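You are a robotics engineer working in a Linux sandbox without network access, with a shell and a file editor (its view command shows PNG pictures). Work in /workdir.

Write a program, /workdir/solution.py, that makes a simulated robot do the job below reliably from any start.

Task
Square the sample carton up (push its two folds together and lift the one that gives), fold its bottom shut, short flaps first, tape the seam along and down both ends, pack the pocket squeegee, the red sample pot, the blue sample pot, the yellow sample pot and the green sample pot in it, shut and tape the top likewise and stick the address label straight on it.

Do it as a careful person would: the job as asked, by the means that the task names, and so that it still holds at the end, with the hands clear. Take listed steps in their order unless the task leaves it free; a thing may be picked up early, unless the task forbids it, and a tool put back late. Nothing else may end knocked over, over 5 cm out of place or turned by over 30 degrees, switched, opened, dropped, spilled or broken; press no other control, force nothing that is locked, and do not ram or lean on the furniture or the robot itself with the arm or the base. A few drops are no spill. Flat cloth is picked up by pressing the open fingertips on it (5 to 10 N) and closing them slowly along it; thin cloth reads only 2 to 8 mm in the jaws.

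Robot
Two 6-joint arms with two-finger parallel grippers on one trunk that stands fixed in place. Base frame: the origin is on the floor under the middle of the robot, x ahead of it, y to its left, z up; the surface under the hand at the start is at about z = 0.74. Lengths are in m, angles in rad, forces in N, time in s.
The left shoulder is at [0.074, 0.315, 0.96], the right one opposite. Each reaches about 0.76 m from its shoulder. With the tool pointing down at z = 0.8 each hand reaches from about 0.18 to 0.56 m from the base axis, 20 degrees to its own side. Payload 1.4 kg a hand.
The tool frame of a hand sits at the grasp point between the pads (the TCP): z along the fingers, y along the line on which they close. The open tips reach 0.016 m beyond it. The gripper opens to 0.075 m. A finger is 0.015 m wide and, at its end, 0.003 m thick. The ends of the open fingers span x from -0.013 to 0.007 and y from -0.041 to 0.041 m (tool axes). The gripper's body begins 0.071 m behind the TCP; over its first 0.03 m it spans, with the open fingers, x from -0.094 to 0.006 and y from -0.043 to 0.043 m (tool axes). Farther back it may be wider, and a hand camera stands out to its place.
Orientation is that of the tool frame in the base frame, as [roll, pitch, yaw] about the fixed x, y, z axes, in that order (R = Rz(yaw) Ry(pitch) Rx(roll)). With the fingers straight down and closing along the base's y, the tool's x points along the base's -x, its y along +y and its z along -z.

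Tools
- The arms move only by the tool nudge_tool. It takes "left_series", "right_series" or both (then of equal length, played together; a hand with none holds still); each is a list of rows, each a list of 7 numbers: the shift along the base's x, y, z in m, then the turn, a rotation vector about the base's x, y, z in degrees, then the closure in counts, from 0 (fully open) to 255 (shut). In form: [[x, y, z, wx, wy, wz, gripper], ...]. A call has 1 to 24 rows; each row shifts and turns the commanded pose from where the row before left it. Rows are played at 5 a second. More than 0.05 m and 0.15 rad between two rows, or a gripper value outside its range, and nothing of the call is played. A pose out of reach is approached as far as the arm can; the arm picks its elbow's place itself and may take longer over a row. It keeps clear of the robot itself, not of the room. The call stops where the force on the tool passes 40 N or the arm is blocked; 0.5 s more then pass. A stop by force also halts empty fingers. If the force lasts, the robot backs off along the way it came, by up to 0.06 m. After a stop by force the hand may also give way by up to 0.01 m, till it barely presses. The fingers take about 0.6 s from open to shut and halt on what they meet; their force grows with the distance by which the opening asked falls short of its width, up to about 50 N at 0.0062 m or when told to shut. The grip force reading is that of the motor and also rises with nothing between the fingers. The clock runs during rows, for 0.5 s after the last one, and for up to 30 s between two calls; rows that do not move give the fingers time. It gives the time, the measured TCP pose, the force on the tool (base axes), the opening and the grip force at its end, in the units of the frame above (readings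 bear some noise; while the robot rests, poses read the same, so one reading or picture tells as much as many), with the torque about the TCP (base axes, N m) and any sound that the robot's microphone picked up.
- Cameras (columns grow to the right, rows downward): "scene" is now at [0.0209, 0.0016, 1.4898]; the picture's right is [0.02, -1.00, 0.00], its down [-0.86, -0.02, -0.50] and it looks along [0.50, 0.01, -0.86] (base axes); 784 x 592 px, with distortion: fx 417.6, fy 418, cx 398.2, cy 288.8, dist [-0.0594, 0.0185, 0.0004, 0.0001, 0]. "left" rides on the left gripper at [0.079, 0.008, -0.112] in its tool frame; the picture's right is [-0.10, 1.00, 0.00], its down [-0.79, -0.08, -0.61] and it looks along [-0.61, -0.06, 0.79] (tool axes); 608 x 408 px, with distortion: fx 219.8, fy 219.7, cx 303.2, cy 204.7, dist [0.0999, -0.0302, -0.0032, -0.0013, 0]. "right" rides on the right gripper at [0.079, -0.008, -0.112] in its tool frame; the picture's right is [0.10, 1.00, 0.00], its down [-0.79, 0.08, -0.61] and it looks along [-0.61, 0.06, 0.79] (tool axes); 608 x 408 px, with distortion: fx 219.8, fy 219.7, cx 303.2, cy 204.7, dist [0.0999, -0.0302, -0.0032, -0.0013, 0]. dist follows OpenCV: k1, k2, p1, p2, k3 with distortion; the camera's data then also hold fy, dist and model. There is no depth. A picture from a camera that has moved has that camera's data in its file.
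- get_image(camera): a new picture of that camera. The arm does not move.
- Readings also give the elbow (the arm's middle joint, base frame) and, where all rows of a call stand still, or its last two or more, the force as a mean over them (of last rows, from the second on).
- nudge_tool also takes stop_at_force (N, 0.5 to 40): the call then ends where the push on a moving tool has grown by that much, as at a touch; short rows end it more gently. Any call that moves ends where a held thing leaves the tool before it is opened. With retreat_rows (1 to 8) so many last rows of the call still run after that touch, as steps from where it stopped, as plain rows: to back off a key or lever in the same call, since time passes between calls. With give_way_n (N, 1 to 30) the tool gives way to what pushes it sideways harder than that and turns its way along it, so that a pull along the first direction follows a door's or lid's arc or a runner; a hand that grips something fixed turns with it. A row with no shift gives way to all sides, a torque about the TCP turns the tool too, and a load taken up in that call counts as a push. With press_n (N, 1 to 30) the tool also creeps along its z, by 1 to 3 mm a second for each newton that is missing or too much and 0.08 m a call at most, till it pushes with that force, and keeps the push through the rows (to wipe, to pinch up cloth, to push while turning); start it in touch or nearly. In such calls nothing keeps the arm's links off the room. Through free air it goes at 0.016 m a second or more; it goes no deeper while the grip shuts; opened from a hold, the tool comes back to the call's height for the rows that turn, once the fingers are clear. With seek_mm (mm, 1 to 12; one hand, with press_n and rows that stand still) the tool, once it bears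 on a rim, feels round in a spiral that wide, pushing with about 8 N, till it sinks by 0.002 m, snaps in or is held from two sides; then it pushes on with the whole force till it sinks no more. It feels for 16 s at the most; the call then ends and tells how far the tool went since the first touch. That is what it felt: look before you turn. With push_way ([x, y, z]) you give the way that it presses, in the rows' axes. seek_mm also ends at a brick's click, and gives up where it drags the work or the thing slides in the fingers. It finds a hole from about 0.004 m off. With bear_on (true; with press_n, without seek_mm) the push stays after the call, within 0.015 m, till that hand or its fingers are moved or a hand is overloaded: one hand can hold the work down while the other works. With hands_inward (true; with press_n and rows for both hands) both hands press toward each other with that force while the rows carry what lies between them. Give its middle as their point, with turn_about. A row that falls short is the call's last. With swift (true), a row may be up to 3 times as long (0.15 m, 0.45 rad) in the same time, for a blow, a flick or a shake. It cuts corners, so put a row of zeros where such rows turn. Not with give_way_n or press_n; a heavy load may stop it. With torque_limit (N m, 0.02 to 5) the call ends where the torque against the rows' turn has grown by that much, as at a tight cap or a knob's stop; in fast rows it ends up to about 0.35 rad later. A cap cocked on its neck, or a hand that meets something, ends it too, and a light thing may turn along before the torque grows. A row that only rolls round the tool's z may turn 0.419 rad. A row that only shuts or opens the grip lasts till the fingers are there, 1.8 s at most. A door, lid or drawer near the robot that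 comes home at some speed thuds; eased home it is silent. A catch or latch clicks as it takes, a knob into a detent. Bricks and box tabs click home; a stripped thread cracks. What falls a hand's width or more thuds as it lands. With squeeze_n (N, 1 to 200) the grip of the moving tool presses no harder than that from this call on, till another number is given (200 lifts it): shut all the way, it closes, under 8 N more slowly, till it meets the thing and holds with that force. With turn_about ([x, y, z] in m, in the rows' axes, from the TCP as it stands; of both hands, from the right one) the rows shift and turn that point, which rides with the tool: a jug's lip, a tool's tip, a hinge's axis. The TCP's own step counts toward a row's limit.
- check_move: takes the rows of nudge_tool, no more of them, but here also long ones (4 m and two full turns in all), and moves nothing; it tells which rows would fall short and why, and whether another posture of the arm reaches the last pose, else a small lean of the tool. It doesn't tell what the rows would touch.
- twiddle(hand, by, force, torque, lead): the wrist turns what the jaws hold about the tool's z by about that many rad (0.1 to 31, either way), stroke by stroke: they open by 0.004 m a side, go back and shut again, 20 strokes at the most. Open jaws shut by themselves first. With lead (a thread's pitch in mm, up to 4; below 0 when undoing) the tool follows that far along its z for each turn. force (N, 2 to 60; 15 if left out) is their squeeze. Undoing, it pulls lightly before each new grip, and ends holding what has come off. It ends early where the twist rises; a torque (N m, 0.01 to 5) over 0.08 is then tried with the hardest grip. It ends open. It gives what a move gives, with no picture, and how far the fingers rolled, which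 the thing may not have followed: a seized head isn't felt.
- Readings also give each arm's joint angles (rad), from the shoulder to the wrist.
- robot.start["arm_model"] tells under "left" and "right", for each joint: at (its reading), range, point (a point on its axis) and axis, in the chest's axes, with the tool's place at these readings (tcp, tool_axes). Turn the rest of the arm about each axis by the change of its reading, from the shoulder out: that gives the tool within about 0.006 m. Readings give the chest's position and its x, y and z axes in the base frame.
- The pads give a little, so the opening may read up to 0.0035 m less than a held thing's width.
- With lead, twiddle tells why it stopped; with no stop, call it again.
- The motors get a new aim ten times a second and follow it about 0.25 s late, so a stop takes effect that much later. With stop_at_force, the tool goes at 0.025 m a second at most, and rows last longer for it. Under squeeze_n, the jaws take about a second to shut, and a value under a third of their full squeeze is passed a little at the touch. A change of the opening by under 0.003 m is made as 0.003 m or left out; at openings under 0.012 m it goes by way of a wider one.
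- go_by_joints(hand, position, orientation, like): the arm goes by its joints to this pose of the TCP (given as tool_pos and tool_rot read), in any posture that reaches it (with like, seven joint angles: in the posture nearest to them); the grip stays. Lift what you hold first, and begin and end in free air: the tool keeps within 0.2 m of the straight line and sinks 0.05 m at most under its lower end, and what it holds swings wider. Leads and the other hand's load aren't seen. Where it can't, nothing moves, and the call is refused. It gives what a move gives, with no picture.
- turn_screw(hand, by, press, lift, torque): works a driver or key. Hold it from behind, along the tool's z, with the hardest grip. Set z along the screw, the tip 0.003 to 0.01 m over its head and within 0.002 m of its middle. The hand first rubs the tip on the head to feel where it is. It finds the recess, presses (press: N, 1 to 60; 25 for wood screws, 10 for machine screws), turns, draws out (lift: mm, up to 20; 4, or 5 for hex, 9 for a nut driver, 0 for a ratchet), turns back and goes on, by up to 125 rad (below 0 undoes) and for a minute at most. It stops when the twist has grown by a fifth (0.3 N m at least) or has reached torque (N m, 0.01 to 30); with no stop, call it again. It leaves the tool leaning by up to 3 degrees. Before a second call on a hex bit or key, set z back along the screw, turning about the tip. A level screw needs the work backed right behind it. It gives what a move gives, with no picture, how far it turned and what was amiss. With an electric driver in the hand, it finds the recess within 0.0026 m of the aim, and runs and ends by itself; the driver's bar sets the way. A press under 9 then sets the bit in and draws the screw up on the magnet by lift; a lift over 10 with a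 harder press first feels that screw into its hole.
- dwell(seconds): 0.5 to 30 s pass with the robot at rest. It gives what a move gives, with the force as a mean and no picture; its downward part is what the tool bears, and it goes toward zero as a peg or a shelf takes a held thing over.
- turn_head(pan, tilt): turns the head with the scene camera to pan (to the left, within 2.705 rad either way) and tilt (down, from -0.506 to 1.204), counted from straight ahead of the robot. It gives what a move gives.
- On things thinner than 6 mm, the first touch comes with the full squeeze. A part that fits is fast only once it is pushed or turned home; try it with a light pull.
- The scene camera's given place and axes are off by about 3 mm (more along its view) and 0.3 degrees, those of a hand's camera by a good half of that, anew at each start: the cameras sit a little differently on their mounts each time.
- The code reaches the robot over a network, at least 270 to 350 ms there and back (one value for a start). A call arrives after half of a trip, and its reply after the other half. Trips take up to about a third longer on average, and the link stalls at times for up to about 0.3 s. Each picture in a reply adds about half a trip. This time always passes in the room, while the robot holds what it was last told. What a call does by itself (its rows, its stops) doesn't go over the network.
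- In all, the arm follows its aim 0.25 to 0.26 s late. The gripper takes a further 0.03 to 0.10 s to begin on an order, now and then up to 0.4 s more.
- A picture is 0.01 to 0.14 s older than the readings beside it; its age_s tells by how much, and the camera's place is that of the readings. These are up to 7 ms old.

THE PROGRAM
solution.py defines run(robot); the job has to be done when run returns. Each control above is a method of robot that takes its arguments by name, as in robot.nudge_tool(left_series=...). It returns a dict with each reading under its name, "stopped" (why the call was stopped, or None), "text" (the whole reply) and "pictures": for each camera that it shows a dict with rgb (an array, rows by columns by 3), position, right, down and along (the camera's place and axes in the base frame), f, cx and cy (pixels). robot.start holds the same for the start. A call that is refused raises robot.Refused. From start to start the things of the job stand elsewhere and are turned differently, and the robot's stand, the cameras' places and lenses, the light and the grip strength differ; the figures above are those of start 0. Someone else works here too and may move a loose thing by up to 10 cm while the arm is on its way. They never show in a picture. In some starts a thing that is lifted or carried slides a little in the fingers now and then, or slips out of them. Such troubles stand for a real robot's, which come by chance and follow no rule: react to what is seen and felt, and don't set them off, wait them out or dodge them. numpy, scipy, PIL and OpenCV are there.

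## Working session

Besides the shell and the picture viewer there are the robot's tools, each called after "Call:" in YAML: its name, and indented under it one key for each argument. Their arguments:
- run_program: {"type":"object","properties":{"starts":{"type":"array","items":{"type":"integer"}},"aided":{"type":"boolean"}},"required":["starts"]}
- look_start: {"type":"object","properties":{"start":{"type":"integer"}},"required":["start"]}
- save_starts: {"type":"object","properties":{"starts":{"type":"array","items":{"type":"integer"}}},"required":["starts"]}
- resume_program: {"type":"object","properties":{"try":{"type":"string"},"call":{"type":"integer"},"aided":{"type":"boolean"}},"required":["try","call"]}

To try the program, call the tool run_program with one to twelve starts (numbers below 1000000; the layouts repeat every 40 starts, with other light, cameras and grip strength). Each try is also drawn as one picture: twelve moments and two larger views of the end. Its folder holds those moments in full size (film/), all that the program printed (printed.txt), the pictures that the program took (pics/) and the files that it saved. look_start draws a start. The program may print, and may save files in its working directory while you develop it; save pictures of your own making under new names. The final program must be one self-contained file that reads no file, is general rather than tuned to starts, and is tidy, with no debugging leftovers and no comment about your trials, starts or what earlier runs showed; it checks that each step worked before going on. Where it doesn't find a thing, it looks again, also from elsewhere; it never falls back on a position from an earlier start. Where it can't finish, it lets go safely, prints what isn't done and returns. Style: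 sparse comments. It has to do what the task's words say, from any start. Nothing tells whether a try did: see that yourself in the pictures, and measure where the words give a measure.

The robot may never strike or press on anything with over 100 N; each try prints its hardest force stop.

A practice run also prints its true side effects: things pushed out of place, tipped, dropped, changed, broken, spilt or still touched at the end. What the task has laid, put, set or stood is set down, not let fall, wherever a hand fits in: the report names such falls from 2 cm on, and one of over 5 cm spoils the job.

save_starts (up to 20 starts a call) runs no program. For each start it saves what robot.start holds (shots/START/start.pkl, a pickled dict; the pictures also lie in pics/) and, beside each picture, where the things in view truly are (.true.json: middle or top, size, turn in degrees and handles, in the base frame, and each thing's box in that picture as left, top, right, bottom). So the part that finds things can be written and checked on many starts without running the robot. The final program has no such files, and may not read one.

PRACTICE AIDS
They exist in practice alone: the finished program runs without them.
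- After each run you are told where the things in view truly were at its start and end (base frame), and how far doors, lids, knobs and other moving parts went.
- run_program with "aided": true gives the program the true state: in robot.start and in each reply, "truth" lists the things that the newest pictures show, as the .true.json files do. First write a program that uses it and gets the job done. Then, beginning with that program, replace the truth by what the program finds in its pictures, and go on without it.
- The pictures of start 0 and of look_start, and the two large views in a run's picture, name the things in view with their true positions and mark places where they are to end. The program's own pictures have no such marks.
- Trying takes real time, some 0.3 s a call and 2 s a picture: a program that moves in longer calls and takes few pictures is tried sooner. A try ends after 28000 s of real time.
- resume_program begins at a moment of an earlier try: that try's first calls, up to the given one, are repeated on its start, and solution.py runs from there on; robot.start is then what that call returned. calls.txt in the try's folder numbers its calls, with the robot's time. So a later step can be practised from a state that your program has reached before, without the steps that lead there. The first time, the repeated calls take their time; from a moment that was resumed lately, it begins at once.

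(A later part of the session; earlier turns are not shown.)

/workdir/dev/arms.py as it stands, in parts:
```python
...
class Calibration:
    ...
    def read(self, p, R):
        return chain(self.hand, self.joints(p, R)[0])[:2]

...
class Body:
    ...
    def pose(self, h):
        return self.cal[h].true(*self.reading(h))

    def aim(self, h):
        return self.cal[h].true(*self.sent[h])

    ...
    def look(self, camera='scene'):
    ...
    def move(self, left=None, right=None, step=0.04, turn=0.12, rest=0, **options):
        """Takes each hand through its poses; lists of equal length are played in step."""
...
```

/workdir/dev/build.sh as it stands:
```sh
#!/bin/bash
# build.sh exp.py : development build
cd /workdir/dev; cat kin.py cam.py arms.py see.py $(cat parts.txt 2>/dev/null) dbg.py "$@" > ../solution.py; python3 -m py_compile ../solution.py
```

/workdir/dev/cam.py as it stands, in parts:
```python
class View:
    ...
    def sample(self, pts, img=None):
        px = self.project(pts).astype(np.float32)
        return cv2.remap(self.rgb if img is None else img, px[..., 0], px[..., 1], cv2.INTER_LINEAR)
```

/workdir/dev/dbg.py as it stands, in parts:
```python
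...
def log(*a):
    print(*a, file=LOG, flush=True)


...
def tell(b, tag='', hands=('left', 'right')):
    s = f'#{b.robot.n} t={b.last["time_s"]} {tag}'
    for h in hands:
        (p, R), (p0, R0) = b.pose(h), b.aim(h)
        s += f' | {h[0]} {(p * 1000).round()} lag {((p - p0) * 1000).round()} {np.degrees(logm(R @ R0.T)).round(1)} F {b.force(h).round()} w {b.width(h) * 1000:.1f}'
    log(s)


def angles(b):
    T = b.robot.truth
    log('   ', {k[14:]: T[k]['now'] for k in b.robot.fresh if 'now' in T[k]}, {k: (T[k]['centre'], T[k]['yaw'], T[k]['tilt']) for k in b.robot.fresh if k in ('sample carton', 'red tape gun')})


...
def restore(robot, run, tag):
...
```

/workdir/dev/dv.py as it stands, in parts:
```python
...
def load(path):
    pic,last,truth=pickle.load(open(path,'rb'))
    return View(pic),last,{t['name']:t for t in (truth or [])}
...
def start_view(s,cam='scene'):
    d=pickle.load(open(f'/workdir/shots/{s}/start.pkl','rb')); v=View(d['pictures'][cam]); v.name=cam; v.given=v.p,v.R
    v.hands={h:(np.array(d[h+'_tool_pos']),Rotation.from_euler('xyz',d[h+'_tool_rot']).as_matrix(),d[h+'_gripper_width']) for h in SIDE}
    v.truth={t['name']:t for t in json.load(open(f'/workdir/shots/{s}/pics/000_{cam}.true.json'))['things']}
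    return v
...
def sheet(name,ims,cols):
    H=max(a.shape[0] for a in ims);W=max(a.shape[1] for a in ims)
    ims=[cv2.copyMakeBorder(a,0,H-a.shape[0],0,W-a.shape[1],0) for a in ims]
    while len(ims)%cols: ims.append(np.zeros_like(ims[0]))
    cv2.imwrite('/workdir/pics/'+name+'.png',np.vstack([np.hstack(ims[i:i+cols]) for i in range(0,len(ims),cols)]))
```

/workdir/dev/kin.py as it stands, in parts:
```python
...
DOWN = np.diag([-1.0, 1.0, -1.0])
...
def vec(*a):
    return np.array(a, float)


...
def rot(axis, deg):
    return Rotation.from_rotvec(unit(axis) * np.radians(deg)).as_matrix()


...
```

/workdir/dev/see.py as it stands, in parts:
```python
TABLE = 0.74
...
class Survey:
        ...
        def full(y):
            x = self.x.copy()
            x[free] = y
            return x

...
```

```bash
cd /workdir; ls pics | tail -50; ls runs; ls runs/008_start16 runs/008_start16/v; cat runs/008_start16/log.txt | cut -c1-300
```

```text
a.png
b.png
c.png
m0.png
z1.png
z2.png
002_start1
004_start2
005_start1
005_start16
005_start5
006_start16
006_start5
007_start16
008_start16
runs/008_start16:
calls.txt
film
film.png
log.txt
pics
printed.txt
solution.py
state_above.pkl
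state_laid.pkl
v

runs/008_start16/v:
0046_left.jpg
0046_left.pkl
0047_scene.jpg
0047_scene.pkl
0049_left.jpg
0049_left.pkl
0051_left.jpg
0051_left.pkl
0053_left.jpg
0053_left.pkl
0055_left.jpg
0055_left.pkl
0056_scene.jpg
0056_scene.pkl
0058_left.jpg
0058_left.pkl
0060_left.jpg
0060_left.pkl
#36 t=85.5 shut | l [267. 520. 988.] lag [-1.  0. -2.] [-0.1  0.4 -0.4] F [ 0. -0. -1.] w 75.0 | r [ 354. -579.  764.] lag [-1. -0. -1.] [-0.2 -0.1 -0.2] F [-0.  0.  0.] w 21.9
(array([0.146 , 0.2514, 1.9412, 0.3705, 0.6021, 1.8168]), np.float64(0.2421679909298562))
#45 t=106.1 above | l [401.  37. 764.] lag [ 1. -3. 14.] [-0.3 -0.2  0.1] F [-0.  3.  5.] w 75.0 | r [426. -86. 974.] lag [  0.  -7. -26.] [-3.3  5.6 -2.5] F [ 0. -1. -4.] w 21.9
(array([461., -89., 783.]), np.float64(19.8))
    {'left wall': 2.0, 'left top flap': 0.0, 'left bottom flap': 0.0, 'front top flap': 0.0, 'front bottom flap': 0.0, 'back wall': 178.0} {'sample carton': ([0.407, -0.031, 0.742], -85.0, 0), 'red tape gun': ([0.469, -0.092, 0.934], -2.0, 90)}
KEEP above at call 47 t=106.1
#48 t=109.0 pressed | l [401.  37. 764.] lag [ 1. -3. 14.] [-0.3 -0.2  0.1] F [-0.  1.  6.] w 75.0 | r [426. -85. 954.] lag [ -0.  -6. -18.] [-3.1  4.3 -2.2] F [ 0. -1. -2.] w 21.9
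(array([464., -87., 764.]), np.float64(21.0))
#50 t=111.6 drag | l [401.  37. 764.] lag [ 1. -3. 14.] [-0.3 -0.3  0.1] F [-1.  1.  6.] w 75.0 | r [387. -84. 953.] lag [  1.  -5. -19.] [-2.7  3.8 -1.7] F [ 4. -1. -3.] w 21.9
(array([427., -85., 763.]), np.float64(21.5))
#52 t=114.2 drag | l [401.  37. 764.] lag [ 1. -3. 14.] [-0.3 -0.3  0.1] F [-0.  1.  6.] w 75.0 | r [346. -81. 953.] lag [ -0.  -2. -19.] [-2.4  4.4 -1.7] F [ 4. -1. -4.] w 21.9
(array([384., -81., 763.]), np.float64(21.0))
#54 t=116.8 drag | l [401.  37. 764.] lag [ 1. -3. 14.] [-0.3 -0.3  0.1] F [-1.  1.  5.] w 75.0 | r [303. -83. 953.] lag [ -2.  -4. -19.] [-2.7  4.7 -1.7] F [ 3. -1. -4.] w 21.9
(array([341., -84., 763.]), np.float64(20.7))
    {'left wall': 2.0, 'left top flap': 0.0, 'left bottom flap': 0.0, 'front top flap': 0.0, 'front bottom flap': 0.0, 'back wall': 178.0} {'sample carton': ([0.407, -0.031, 0.742], -85.0, 0), 'red tape gun': ([0.348, -0.088, 0.915], 1.0, 90)}
KEEP laid at call 56 t=116.8
#57 t=119.7 lift | l [401.  37. 764.] lag [ 1. -3. 14.] [-0.3 -0.3  0.1] F [-1.  1.  6.] w 75.0 | r [302. -83. 979.] lag [ -4.  -4. -23.] [-3.   5.3 -2. ] F [-0. -0. -6.] w 21.9
(array([337., -85., 788.]), np.float64(20.1))
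#59 t=122.3 lift | l [401.  37. 764.] lag [ 1. -3. 14.] [-0.3 -0.3  0.1] F [-1.  1.  5.] w 75.0 | r [ 303.  -82. 1018.] lag [ -3.  -3. -24.] [-3.1  5.4 -2. ] F [ 1.  0. -6.] w 21.9
(array([338., -85., 827.]), np.float64(19.9))
```

View /workdir/start0/pics/000_scene.png

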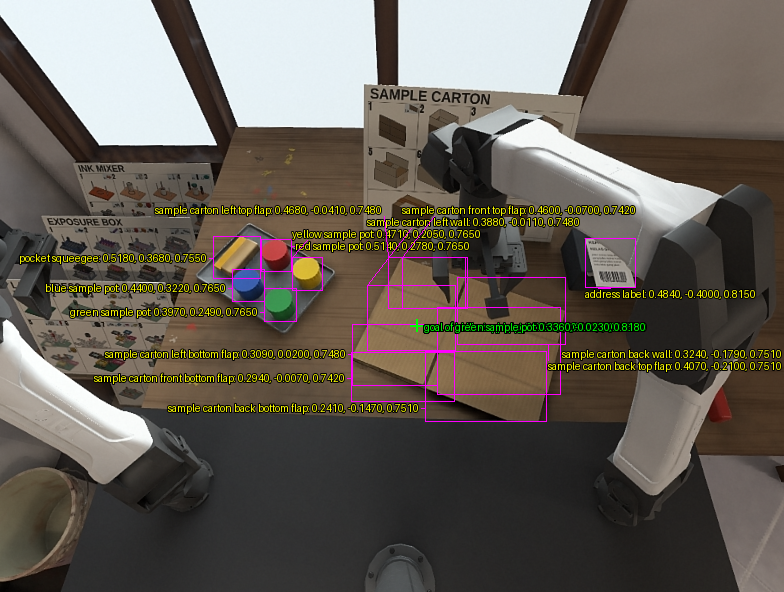

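```bash
cd /workdir; ls runs/002_start1/ runs/004_start2 runs/004_start2/* runs/007_start16/v | head -120; cat dev/mont.py; cat runs/008_start16/printed.txt | head -30
```

```text
runs/004_start2/calls.txt
runs/004_start2/film.png
runs/004_start2/printed.txt
runs/004_start2/s0.pkl
runs/004_start2/s0.png
runs/004_start2/s1.pkl
runs/004_start2/s1.png
runs/004_start2/solution.py
runs/004_start2/v0.pkl
runs/004_start2/v0.png
runs/004_start2/v1.pkl
runs/004_start2/v1.png
runs/004_start2/v10.pkl
runs/004_start2/v10.png
runs/004_start2/v11.pkl
runs/004_start2/v11.png
runs/004_start2/v2.pkl
runs/004_start2/v2.png
runs/004_start2/v3.pkl
runs/004_start2/v3.png
runs/004_start2/v4.pkl
runs/004_start2/v4.png
runs/004_start2/v5.pkl
runs/004_start2/v5.png
runs/004_start2/v6.pkl
runs/004_start2/v6.png
runs/004_start2/v7.pkl
runs/004_start2/v7.png
runs/004_start2/v8.pkl
runs/004_start2/v8.png
runs/004_start2/v9.pkl
runs/004_start2/v9.png

runs/002_start1/:
pics

runs/004_start2:
calls.txt
film
film.png
pics
printed.txt
s0.pkl
s0.png
s1.pkl
s1.png
solution.py
v0.pkl
v0.png
v1.pkl
v1.png
v10.pkl
v10.png
v11.pkl
v11.png
v2.pkl
v2.png
v3.pkl
v3.png
v4.pkl
v4.png
v5.pkl
v5.png
v6.pkl
v6.png
v7.pkl
v7.png
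v8.pkl
v8.png
v9.pkl
v9.png

runs/004_start2/film:
00_0s.png
01_7s.png
02_14s.png
03_14s.png
04_19s.png
05_24s.png
06_30s.png
07_38s.png
08_40s.png
09_40s.png
10_43s.png
11_43s.png

runs/004_start2/pics:
000_left.json
000_left.png
000_right.json
000_right.png
000_scene.json
000_scene.png
005_right.json
005_right.png
008_right.json
008_right.png
010_right.json
010_right.png
012_right.json
012_right.png
015_right.json
015_right.png
017_right.json
017_right.png
020_right.json
020_right.png
023_right.json
023_right.png
026_right.json
026_right.png
029_right.json
029_right.png
031_right.json
031_right.png
033_right.json
033_right.png
037_scene.json
037_scene.png
039_scene.json
import sys, cv2, numpy as np
# mont.py out cols scale [rot] files...
out,cols,sc=sys.argv[1],int(sys.argv[2]),float(sys.argv[3]); fs=sys.argv[4:]
crop=None; flip=False
while fs and (fs[0]=='rot' or fs[0].startswith('crop=')):
    if fs[0]=='rot': flip=True
    else: crop=[int(x) for x in fs[0][5:].split(',')]
    fs=fs[1:]
ims=[]
for f in fs:
    a=cv2.imread(f)
    if a is None: print('missing',f); continue
    if crop: a=a[crop[1]:crop[3],crop[0]:crop[2]]
    if flip: a=a[::-1,::-1].copy()
    if a.shape[1]==784: a=a[130:538,88:696]
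    a=(255*(a/255.)**0.75).astype(np.uint8)
    a=cv2.resize(a,None,fx=sc,fy=sc,interpolation=cv2.INTER_CUBIC if sc>1 else cv2.INTER_AREA)
    cv2.putText(a,f.split('/')[-1][:-4],(4,14),0,0.5,(0,255,255),1,cv2.LINE_AA)
    ims.append(a)
H=max(a.shape[0] for a in ims);W=max(a.shape[1] for a in ims)
ims=[cv2.copyMakeBorder(a,0,H-a.shape[0],0,W-a.shape[1],0) for a in ims]
while len(ims)%cols: ims.append(np.zeros_like(ims[0]))
cv2.imwrite('/workdir/pics/'+out+'.png',np.vstack([np.hstack(ims[i:i+cols]) for i in range(0,len(ims),cols)]))
```

```bash
cd /workdir; cat shots/16/pics/000_scene.true.json | python3 -c "
import json,sys
d=json.load(sys.stdin)
for k,v in d.items():
    if k!='things': print(k,v)
for t in d['things']: print(t)
"
```

```text
time_s 0.0
{'name': 'sample carton', 'centre': [0.407, -0.03, 0.742], 'size': [0.21, 0.101, 0.004], 'yaw': -85.0, 'tilt': 0, 'foot_top_z': [0.74, 0.743]}
{'name': 'pocket squeegee', 'centre': [0.456, 0.258, 0.755], 'size': [0.09, 0.054, 0.022], 'yaw': 105.0, 'tilt': 0, 'foot_top_z': [0.744, 0.766], 'box': [221, 262, 271, 301]}
{'name': 'sample carton inside', 'top': [0.363, -0.034, 0.818], 'size': [0.198, 0.138], 'yaw': -85.0}
{'name': 'red sample pot', 'centre': [0.387, 0.2, 0.765], 'size': [0.054, 0.054, 0.042], 'yaw': 90.0, 'tilt': 0, 'foot_top_z': [0.744, 0.786], 'box': [255, 290, 288, 324]}
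{'name': 'blue sample pot', 'centre': [0.37, 0.285, 0.765], 'size': [0.054, 0.054, 0.042], 'yaw': 99.0, 'tilt': 0, 'foot_top_z': [0.744, 0.786], 'box': [208, 302, 244, 336]}
{'name': 'yellow sample pot', 'centre': [0.304, 0.183, 0.765], 'size': [0.054, 0.054, 0.042], 'yaw': 108.0, 'tilt': 0, 'foot_top_z': [0.744, 0.786], 'box': [261, 330, 297, 366]}
{'name': 'green sample pot', 'centre': [0.287, 0.268, 0.765], 'size': [0.054, 0.054, 0.042], 'yaw': 117.0, 'tilt': 0, 'foot_top_z': [0.744, 0.786], 'box': [212, 343, 251, 380]}
{'name': 'address label', 'centre': [0.483, -0.394, 0.815], 'size': [0.076, 0.114, 0.0], 'yaw': -91.0, 'tilt': 0, 'foot_top_z': [0.814, 0.816], 'box': [551, 211, 602, 250]}
{'name': 'sample carton front bottom flap', 'centre': [0.319, -0.038, 0.742], 'handles': [[0.286, -0.006, 0.742]], 'moves': 'turns', 'axis': [-0.08, 1.0, 0.0], 'pivot': [0.357, -0.034, 0.742], 'now': 0.0, 'shut_open': [90.0, 0.0], 'box': [349, 311, 460, 363]}
{'name': 'sample carton left bottom flap', 'centre': [0.32, -0.007, 0.748], 'handles': [[0.293, -0.033, 0.749]], 'moves': 'turns', 'axis': [0.08, -1.0, 0.03], 'pivot': [0.358, -0.004, 0.748], 'now': 0.0, 'shut_open': [90.0, 0.0], 'box': [344, 308, 428, 360]}
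{'name': 'sample carton back bottom flap', 'centre': [0.331, -0.187, 0.751], 'handles': [[0.304, -0.223, 0.751]], 'moves': 'turns', 'axis': [0.08, -1.0, 0.0], 'pivot': [0.369, -0.184, 0.751], 'now': 0.0, 'shut_open': [90.0, 0.0], 'box': [423, 292, 538, 347]}
{'name': 'goods tray', 'centre': [0.379, 0.243, 0.746], 'size': [0.17, 0.25, 0.012], 'yaw': 102.0, 'tilt': 0, 'foot_top_z': [0.74, 0.752], 'box': [202, 253, 309, 393]}
{'name': 'sample carton left wall', 'centre': [0.405, 0.0, 0.748], 'moves': 'turns', 'axis': [-1.0, -0.08, 0.0], 'pivot': [0.411, -0.075, 0.749], 'now': 2.0, 'shut_open': [90.0, 0.0], 'box': [336, 270, 421, 323]}
{'name': 'sample carton back wall', 'centre': [0.419, -0.18, 0.751], 'moves': 'turns', 'axis': [-1.0, -0.08, 0.0], 'pivot': [0.428, -0.285, 0.749], 'now': 178.0, 'shut_open': [90.0, 0.0], 'box': [411, 249, 527, 311]}
{'name': 'sample carton left top flap', 'centre': [0.49, 0.006, 0.748], 'handles': [[0.519, 0.009, 0.748]], 'moves': 'turns', 'axis': [-0.08, 1.0, -0.03], 'pivot': [0.452, 0.003, 0.748], 'now': 0.0, 'shut_open': [90.0, 0.0], 'box': [335, 238, 394, 279]}
{'name': 'sample carton front top flap', 'centre': [0.496, -0.023, 0.742], 'handles': [[0.526, -0.021, 0.742]], 'moves': 'turns', 'axis': [0.08, -1.0, 0.0], 'pivot': [0.458, -0.026, 0.742], 'now': 0.0, 'shut_open': [90.0, 0.0]}
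```

```bash
cd /workdir; python3 dev/mont.py a 3 0.7 rot runs/004_start2/v*.png; ls runs/007_start16/ runs/007_start16/v; python3 dev/mont.py b 2 1.3 runs/008_start16/v/0046_left.jpg runs/008_start16/v/0049_left.jpg runs/008_start16/v/0055_left.jpg runs/008_start16/v/0060_left.jpg
```

```text
runs/007_start16/:
calls.txt
film
film.png
log.txt
pics
printed.txt
solution.py
state_held.pkl
v

runs/007_start16/v:
0033_right.jpg
0033_right.pkl
0036_right.jpg
0036_right.pkl
0039_right.jpg
0039_right.pkl
0041_right.jpg
0041_right.pkl
0042_scene.jpg
0042_scene.pkl
0044_right.jpg
0044_right.pkl
0045_scene.jpg
0045_scene.pkl
0047_left.jpg
0047_left.pkl
0049_left.jpg
0049_left.pkl
0051_left.jpg
0051_left.pkl
0053_left.jpg
0053_left.pkl
```

View /workdir/pics/a.png

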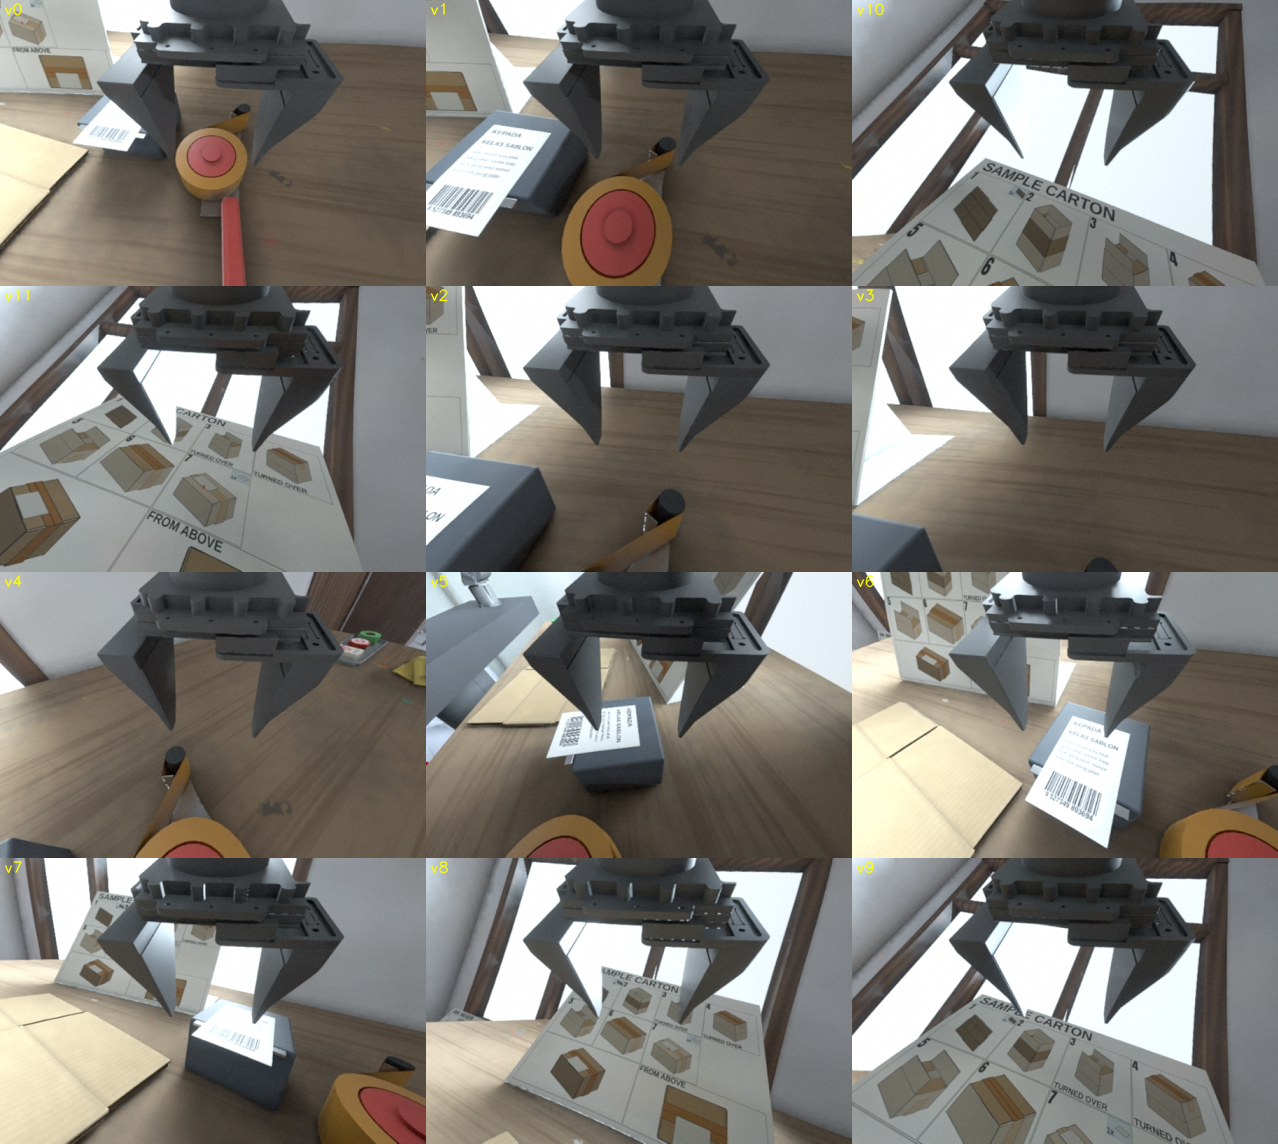

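View /workdir/pics/b.png

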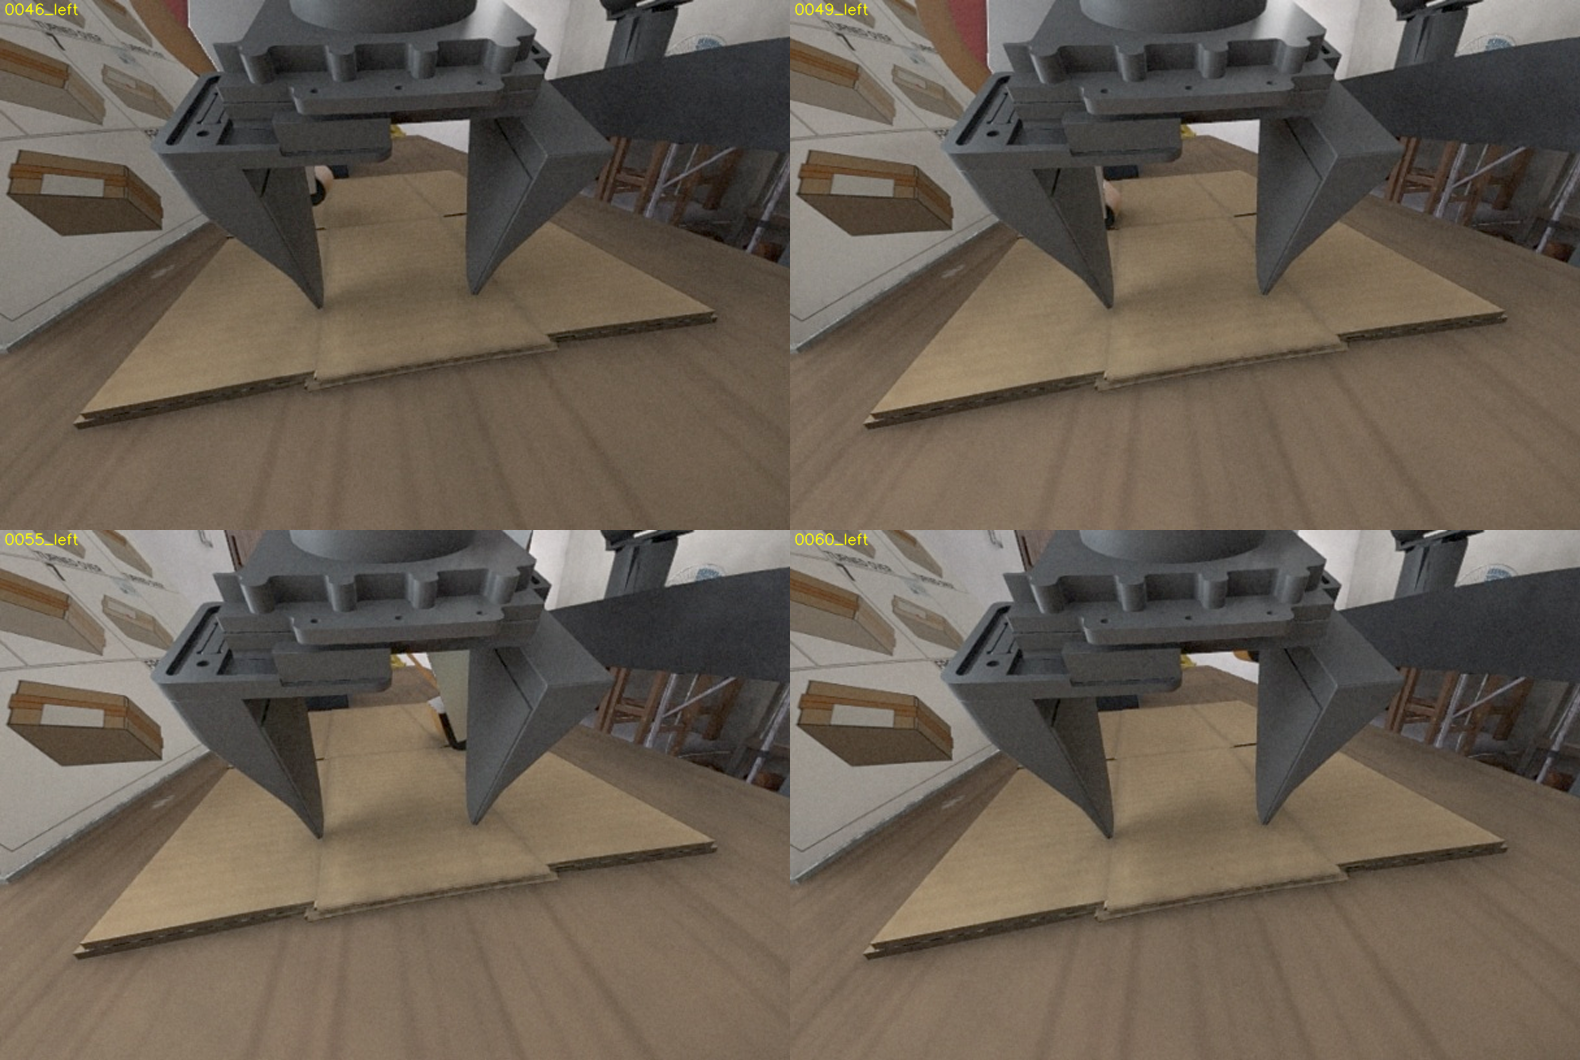

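```bash
cd /workdir; python3 dev/mont.py a 3 0.9 runs/007_start16/v/00{33,36,41,44}_right.jpg runs/007_start16/v/00{47,49,51,53}_left.jpg runs/007_start16/v/0045_scene.jpg
```

```text
(no output)
```

View /workdir/pics/a.png

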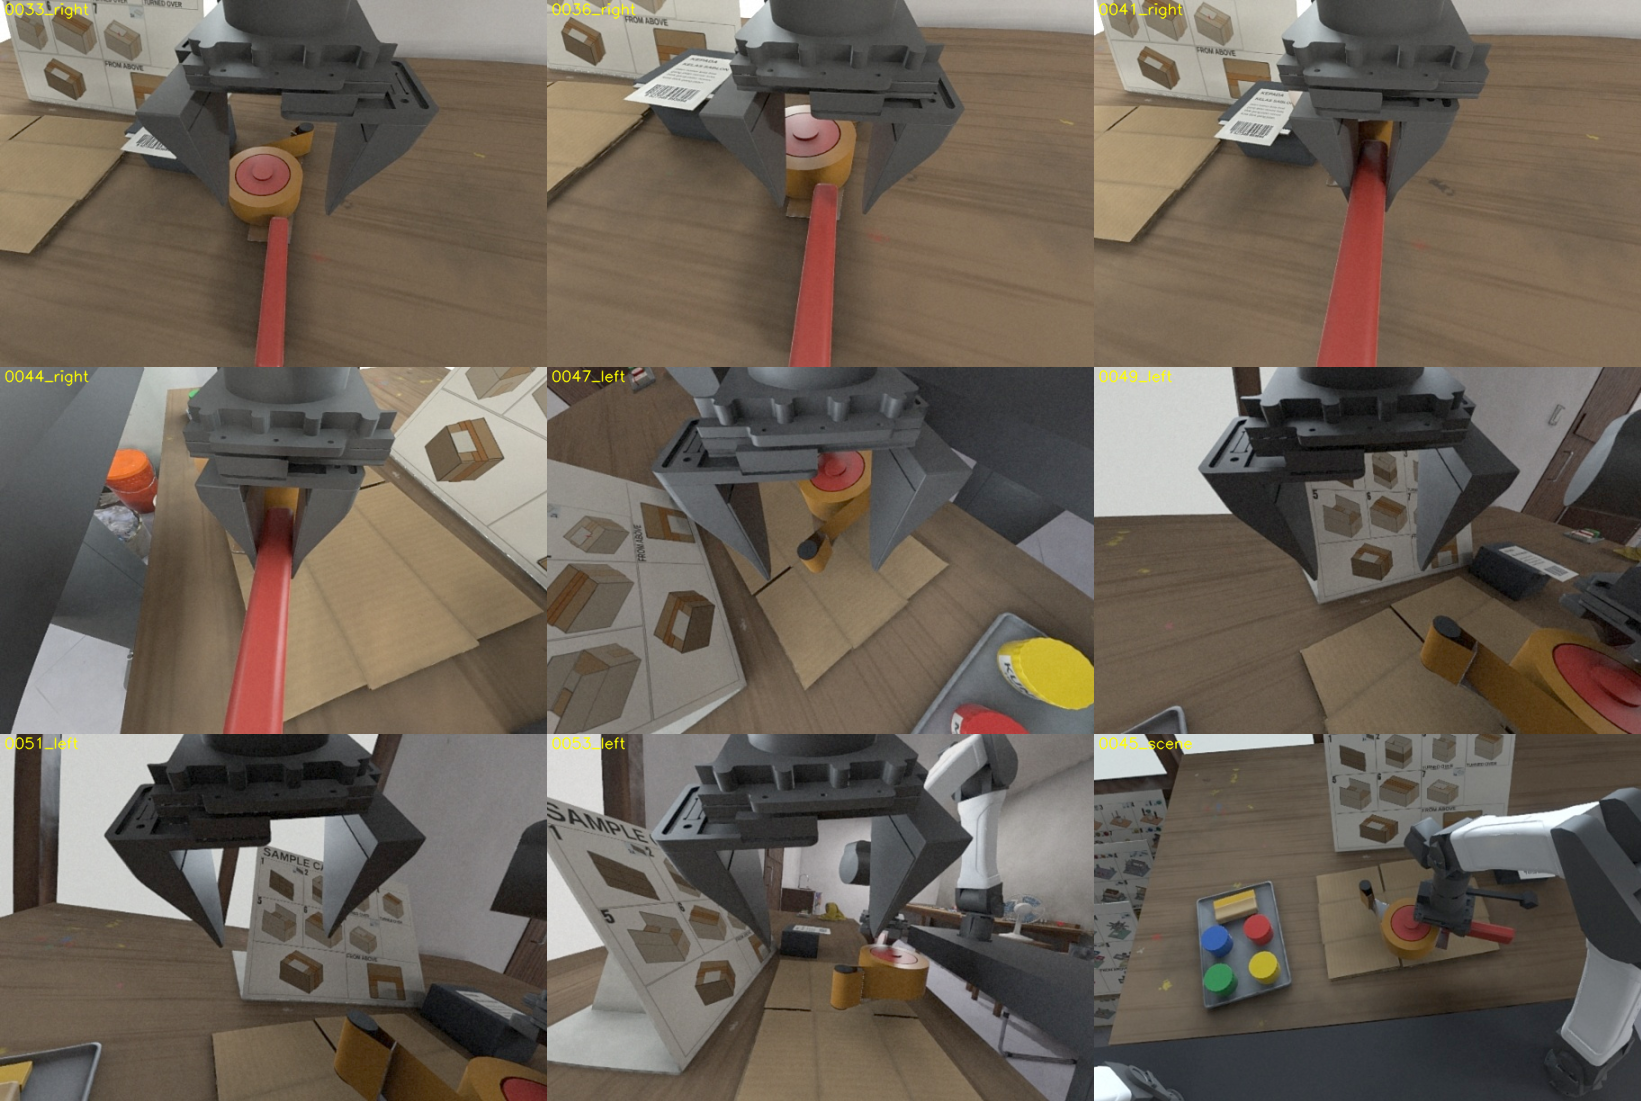

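```bash
cd /workdir/dev; cat > e6.py <<'EOF'


def gun_R(lean, az=0.0):
    return rot(Z, az) @ rot(Y, -lean) @ np.column_stack([-Z, X, -Y])


def run(robot):
    b, m = restore(robot, '008_start16', 'above')
    GR = rot(Y, -30) @ DOWN
    GP = vec(-0.191, 0.032, -0.004)
    hand = lambda c, G: (c + G @ GP, G @ GR)

    def roller():
        p, R = b.pose('right'); G = R @ GR.T
        return ((p - G @ GP) * 1000).round(), round(np.degrees(np.arctan2(G[0, 0], -G[2, 0])), 1)
    def by(d, tag, look=True):
        p0, R0 = b.aim('right')
        b.move(right=(p0 + d, R0), step=0.01, rest=3)
        tell(b, tag, ['right']); log(roller())
        if look: b.look('left')
    by(-0.02 * X, 'go', False)
    by(-0.06 * Z, 'press')
    by(-0.03 * X, 'drag')
    by(-0.03 * X, 'drag')
    by(-0.03 * X, 'drag')
    by(0.07 * Z, 'lift')
    by(0.03 * Z, 'lift')
    b.look(); angles(b)
EOF
./build.sh e6.py
```

```text
(no output)
```

Call:
resume_program:
  try: "008_start16"
  call: 47
  aided: true

```text
start 16: the program ran to its end; ended at 127 s after 14 calls; force stops 0; side effects: parcel left is still touched; parcel gun is still touched; picture: runs/009_start16/film.png
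truly, at the start (base frame, m): sample carton middle [0.407, -0.03, 0.742], turned -85.0 degrees; pocket squeegee middle [0.456, 0.258, 0.755], turned 105.0 degrees; sample carton inside top [0.363, -0.034, 0.818], turned -85.0 degrees; red sample pot middle [0.387, 0.2, 0.765], turned 90.0 degrees; blue sample pot middle [0.37, 0.285, 0.765], turned 99.0 degrees; yellow sample pot middle [0.304, 0.183, 0.765], turned 108.0 degrees; green sample pot middle [0.287, 0.268, 0.765], turned 117.0 degrees; address label middle [0.483, -0.394, 0.815], turned -91.0 degrees; sample carton front bottom flap middle [0.319, -0.038, 0.742], turned to 0.0 degrees (shut 90.0, open 0.0); sample carton left bottom flap middle [0.32, -0.007, 0.748], turned to 0.0 degrees (shut 90.0, open 0.0); sample carton back bottom flap middle [0.331, -0.187, 0.751], turned to 0.0 degrees (shut 90.0, open 0.0); goods tray middle [0.379, 0.243, 0.746], turned 102.0 degrees; sample carton left wall middle [0.405, 0.0, 0.748], turned to 2.0 degrees (shut 90.0, open 0.0); sample carton back wall middle [0.419, -0.18, 0.751], turned to 178.0 degrees (shut 90.0, open 0.0); sample carton left top flap middle [0.49, 0.006, 0.748], turned to 0.0 degrees (shut 90.0, open 0.0); sample carton front top flap middle [0.496, -0.023, 0.742], turned to 0.0 degrees (shut 90.0, open 0.0)
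truly, at the end (base frame, m): sample carton middle [0.407, -0.031, 0.742], turned -85.0 degrees; pocket squeegee middle [0.456, 0.258, 0.755], turned 105.0 degrees; sample carton inside top [0.363, -0.034, 0.818], turned -85.0 degrees; red sample pot middle [0.387, 0.2, 0.765], turned 90.0 degrees; blue sample pot middle [0.37, 0.285, 0.765], turned 99.0 degrees; yellow sample pot middle [0.304, 0.183, 0.765], turned 108.0 degrees; green sample pot middle [0.287, 0.268, 0.765], turned 117.0 degrees; address label middle [0.483, -0.394, 0.815], turned -91.0 degrees; sample carton left wall middle [0.405, -0.001, 0.748], turned to 2.0 degrees (shut 90.0, open 0.0); red tape gun middle [0.357, -0.088, 0.977], turned 0.0 degrees; sample carton left top flap middle [0.49, 0.006, 0.748], turned to 0.0 degrees (shut 90.0, open 0.0); sample carton left bottom flap middle [0.32, -0.008, 0.748], turned to 0.0 degrees (shut 90.0, open 0.0); sample carton front top flap middle [0.496, -0.024, 0.742], turned to 0.0 degrees (shut 90.0, open 0.0); sample carton front bottom flap middle [0.319, -0.038, 0.742], turned to 0.0 degrees (shut 90.0, open 0.0); goods tray middle [0.379, 0.243, 0.746], turned 102.0 degrees; sample carton back wall middle [0.419, -0.18, 0.751], turned to 178.0 degrees (shut 90.0, open 0.0)
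truly, parts that move: sample carton front bottom flap turns from 90 (shut) to 0 (open) degrees: 0 at the start, 0 to 0 on the way, 0 at the end; sample carton left bottom flap turns from 90 (shut) to 0 (open) degrees: 0 at the start, 0 to 0 on the way, 0 at the end; sample carton back bottom flap turns from 90 (shut) to 0 (open) degrees: 0 at the start, 0 to 0 on the way, 0 at the end; sample carton left wall turns from 90 (shut) to 0 (open) degrees: 2 at the start, 2 to 2 on the way, 2 at the end; sample carton back wall turns from 90 (shut) to 0 (open) degrees: 178 at the start, 178 to 178 on the way, 178 at the end; sample carton left top flap turns from 90 (shut) to 0 (open) degrees: 0 at the start, 0 to 0 on the way, 0 at the end; sample carton front top flap turns from 90 (shut) to 0 (open) degrees: 0 at the start, 0 to 0 on the way, 0 at the end; sample carton back top flap turns from 90 (shut) to 0 (open) degrees: 0 at the start, 0 to 0.5 on the way, 0.5 at the end
```

```bash
cd /workdir; cat runs/009_start16/log.txt | cut -c1-250; python3 dev/mont.py a 3 0.9 runs/009_start16/v/*.jpg
```

```text
#48 t=109.0 go | r [406. -85. 974.] lag [  0.  -6. -25.] [-3.   5.7 -2.3] F [ 4. -1. -5.] w 21.9
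(array([440., -88., 784.]), np.float64(19.7))
#49 t=111.7 press | r [411. -81. 948.] lag [ 5. -2.  8.] [ 0.4 -2.  -0.2] F [-0. -0.  3.] w 21.9
(array([471., -70., 763.]), np.float64(27.4))
#51 t=114.3 drag | r [381. -79. 946.] lag [ 6. -0.  7.] [ 0.7 -3.4  0.5] F [ 3. -1.  1.] w 21.9
(array([445., -67., 764.]), np.float64(28.7))
#53 t=116.8 drag | r [350. -79. 946.] lag [ 4. -0.  7.] [ 0.6 -3.4  0.4] F [ 2. -1.  0.] w 21.9
(array([413., -67., 764.]), np.float64(28.7))
#55 t=119.4 drag | r [321. -78. 946.] lag [5. 1. 6.] [ 0.6 -3.3  0.4] F [ 3. -1.  1.] w 21.9
(array([384., -66., 763.]), np.float64(28.7))
#57 t=122.8 lift | r [312. -83. 985.] lag [ -4.  -4. -24.] [-2.9  5.3 -1.7] F [-0.  0. -6.] w 21.9
(array([347., -85., 795.]), np.float64(20.1))
#59 t=125.4 lift | r [ 314.  -82. 1015.] lag [ -2.  -4. -24.] [-2.9  5.2 -1.7] F [-0. -0. -6.] w 21.9
(array([350., -84., 825.]), np.float64(20.1))
    {'left wall': 2.0, 'left top flap': 0.0, 'left bottom flap': 0.0, 'front top flap': 0.0, 'front bottom flap': 0.0, 'back wall': 178.0} {'sample carton': ([0.407, -0.031, 0.742], -85.0, 0), 'red tape gun': ([0.357, -0.088, 0.977], 0.0, 90)}
```

View /workdir/pics/a.png

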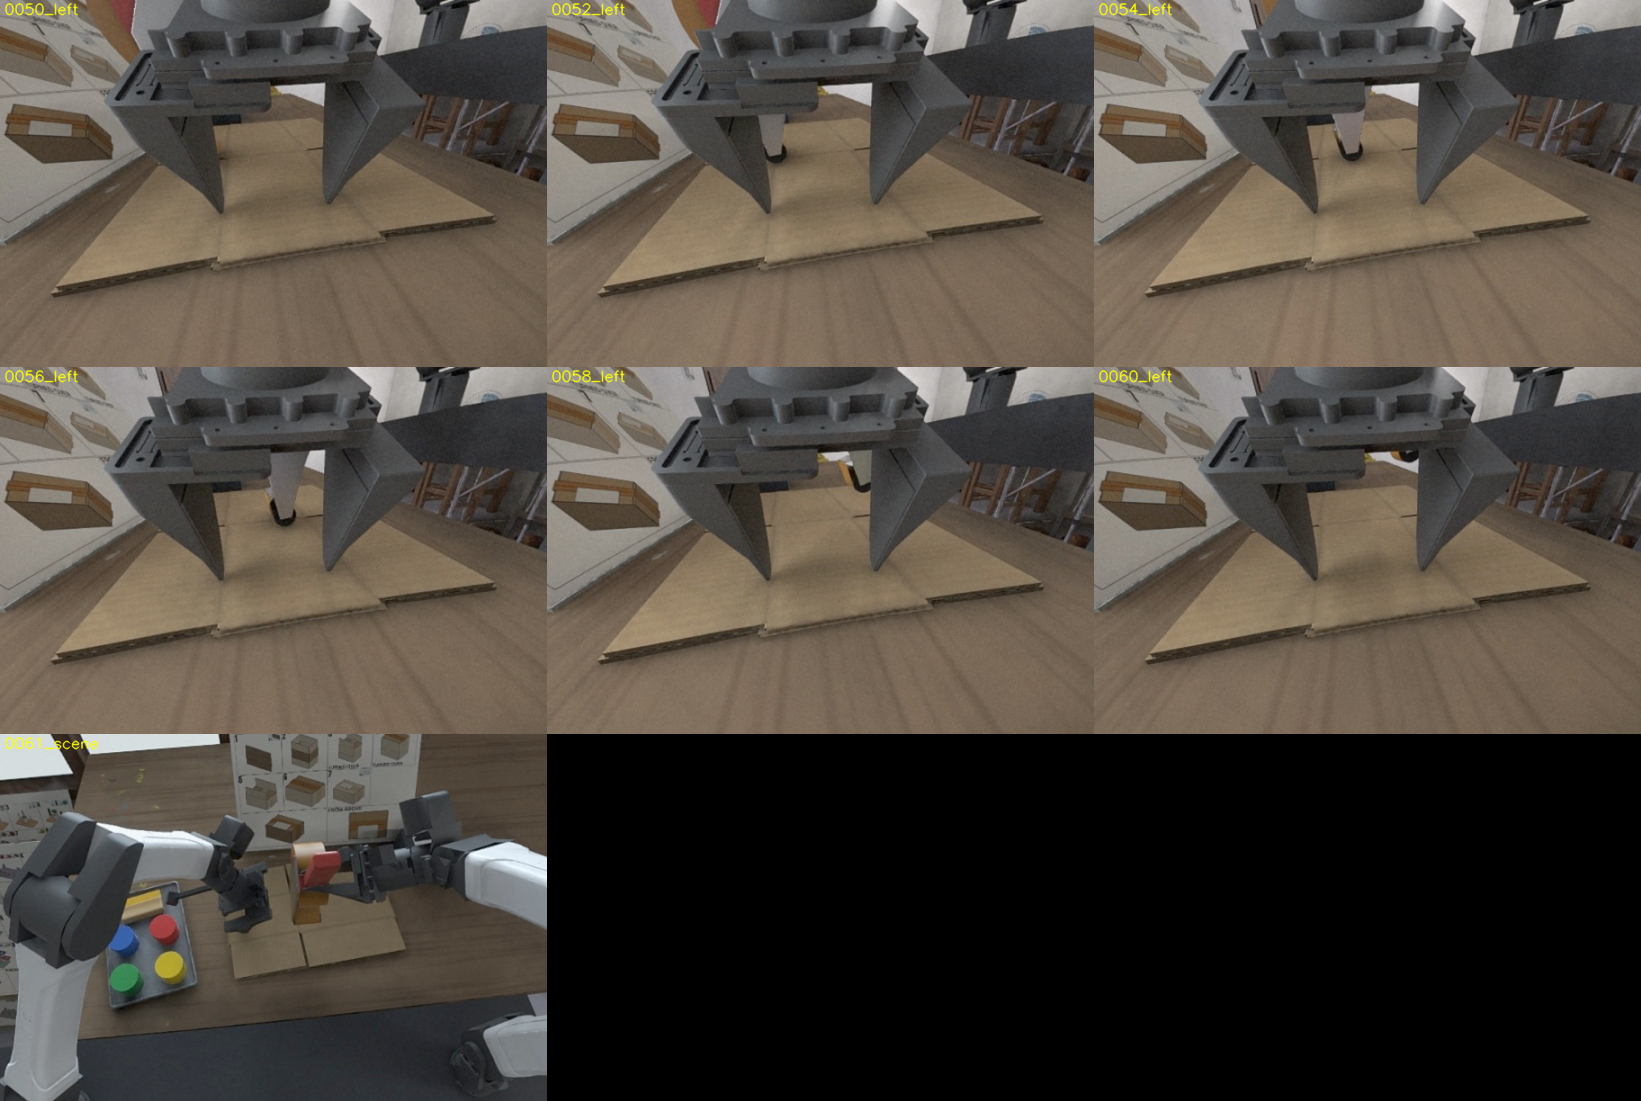

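```bash
cd /workdir/dev
cat > t2.py <<'EOF'
exec(open('dv.py').read())
S=260
ims=[]
def P(p): return (int((0.62-p[1])*S),int((0.85-p[0])*S))
def rect(im,c,yaw,lo,hi,col):
    R=rot(Z,yaw); pts=[vec(c[0],c[1],0)+R@vec(a,b,0) for a,b in ((lo[0],lo[1]),(hi[0],lo[1]),(hi[0],hi[1]),(lo[0],hi[1]))]
    cv2.polylines(im,[np.array([P(p) for p in pts])],True,col,1,cv2.LINE_AA)
for s in range(40):
    v=start_view(s); T=dict(v.truth)
    for c in ('left','right'):
        T.update(start_view(s,c).truth)
    xs=0.85-np.arange(int(0.75*S))/S; ys=0.62-np.arange(int(1.4*S))/S
    g=np.stack([*np.meshgrid(xs,ys,indexing='ij'),np.full((len(xs),len(ys)),TABLE)],-1)
    im=v.sample(g)[...,::-1].copy()
    c=T['sample carton']; rect(im,c['centre'],c['yaw'],(-.105,-.126),(.255,.126),(0,255,255))
    if 'goods tray' in T: c=T['goods tray']; rect(im,c['centre'],c['yaw'],(-.085,-.125),(.085,.125),(0,255,0))
    if 'address label' in T: c=T['address label']; rect(im,c['centre'],c['yaw'],(-.06,-.057),(.06,.1),(255,0,255))
    for k in T:
        if 'gun' in k: c=T[k]; rect(im,c['centre'],c['yaw'],(-.155,-.06),(.155,.06),(0,0,255))
    for x in (.2,.3,.4,.5,.6):
        for y in (-.3,0,.3): cv2.circle(im,P((x,y)),1,(255,255,255),-1)
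    cv2.putText(im,str(s),(3,14),0,.5,(0,255,255),1)
    ims.append(im)
sheet('a',ims,5)
EOF
python3 t2.py
```

```text
Traceback (most recent call last):
  File "/workdir/dev/t2.py", line 15, in <module>
    c=T['sample carton']; rect(im,c['centre'],c['yaw'],(-.105,-.126),(.255,.126),(0,255,255))
      ~^^^^^^^^^^^^^^^^^
KeyError: 'sample carton'
```

View /workdir/pics/a.png

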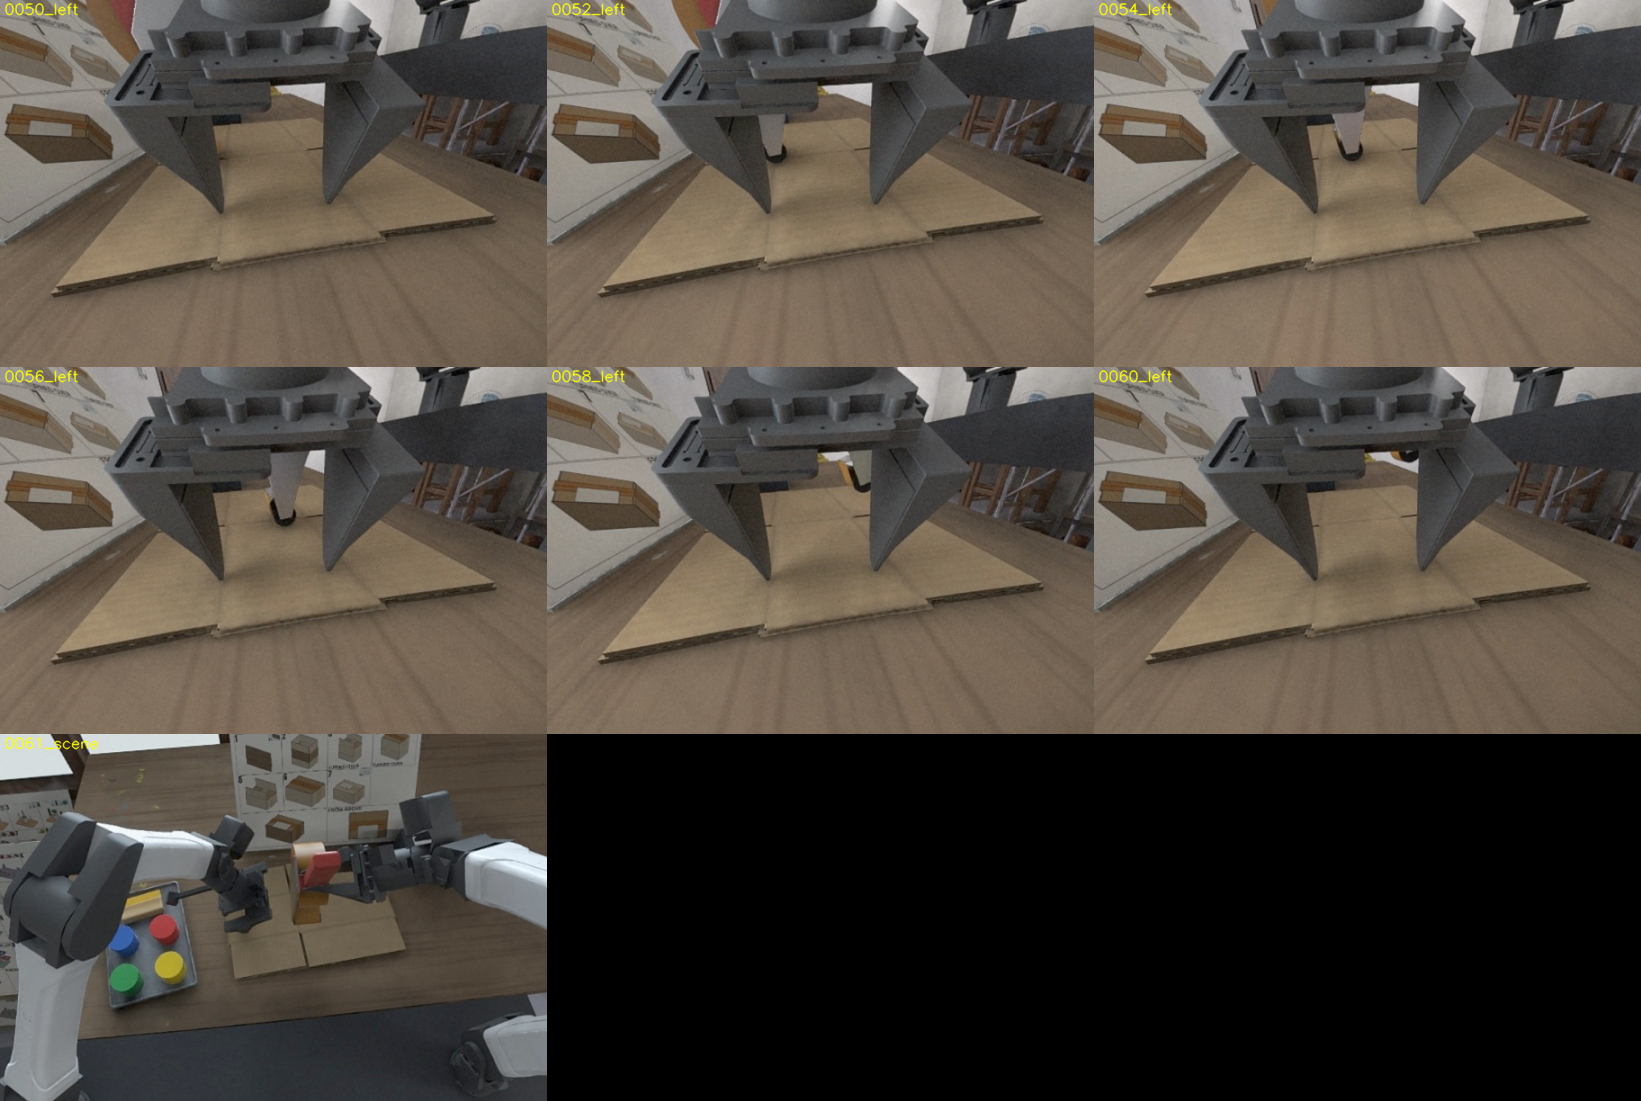

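```bash
cd /workdir/dev; sed -i "s/    c=T\['sample carton'\]; rect/    if 'sample carton' in T: c=T['sample carton']; rect/" t2.py; python3 t2.py && echo ok
```

```text
ok
```

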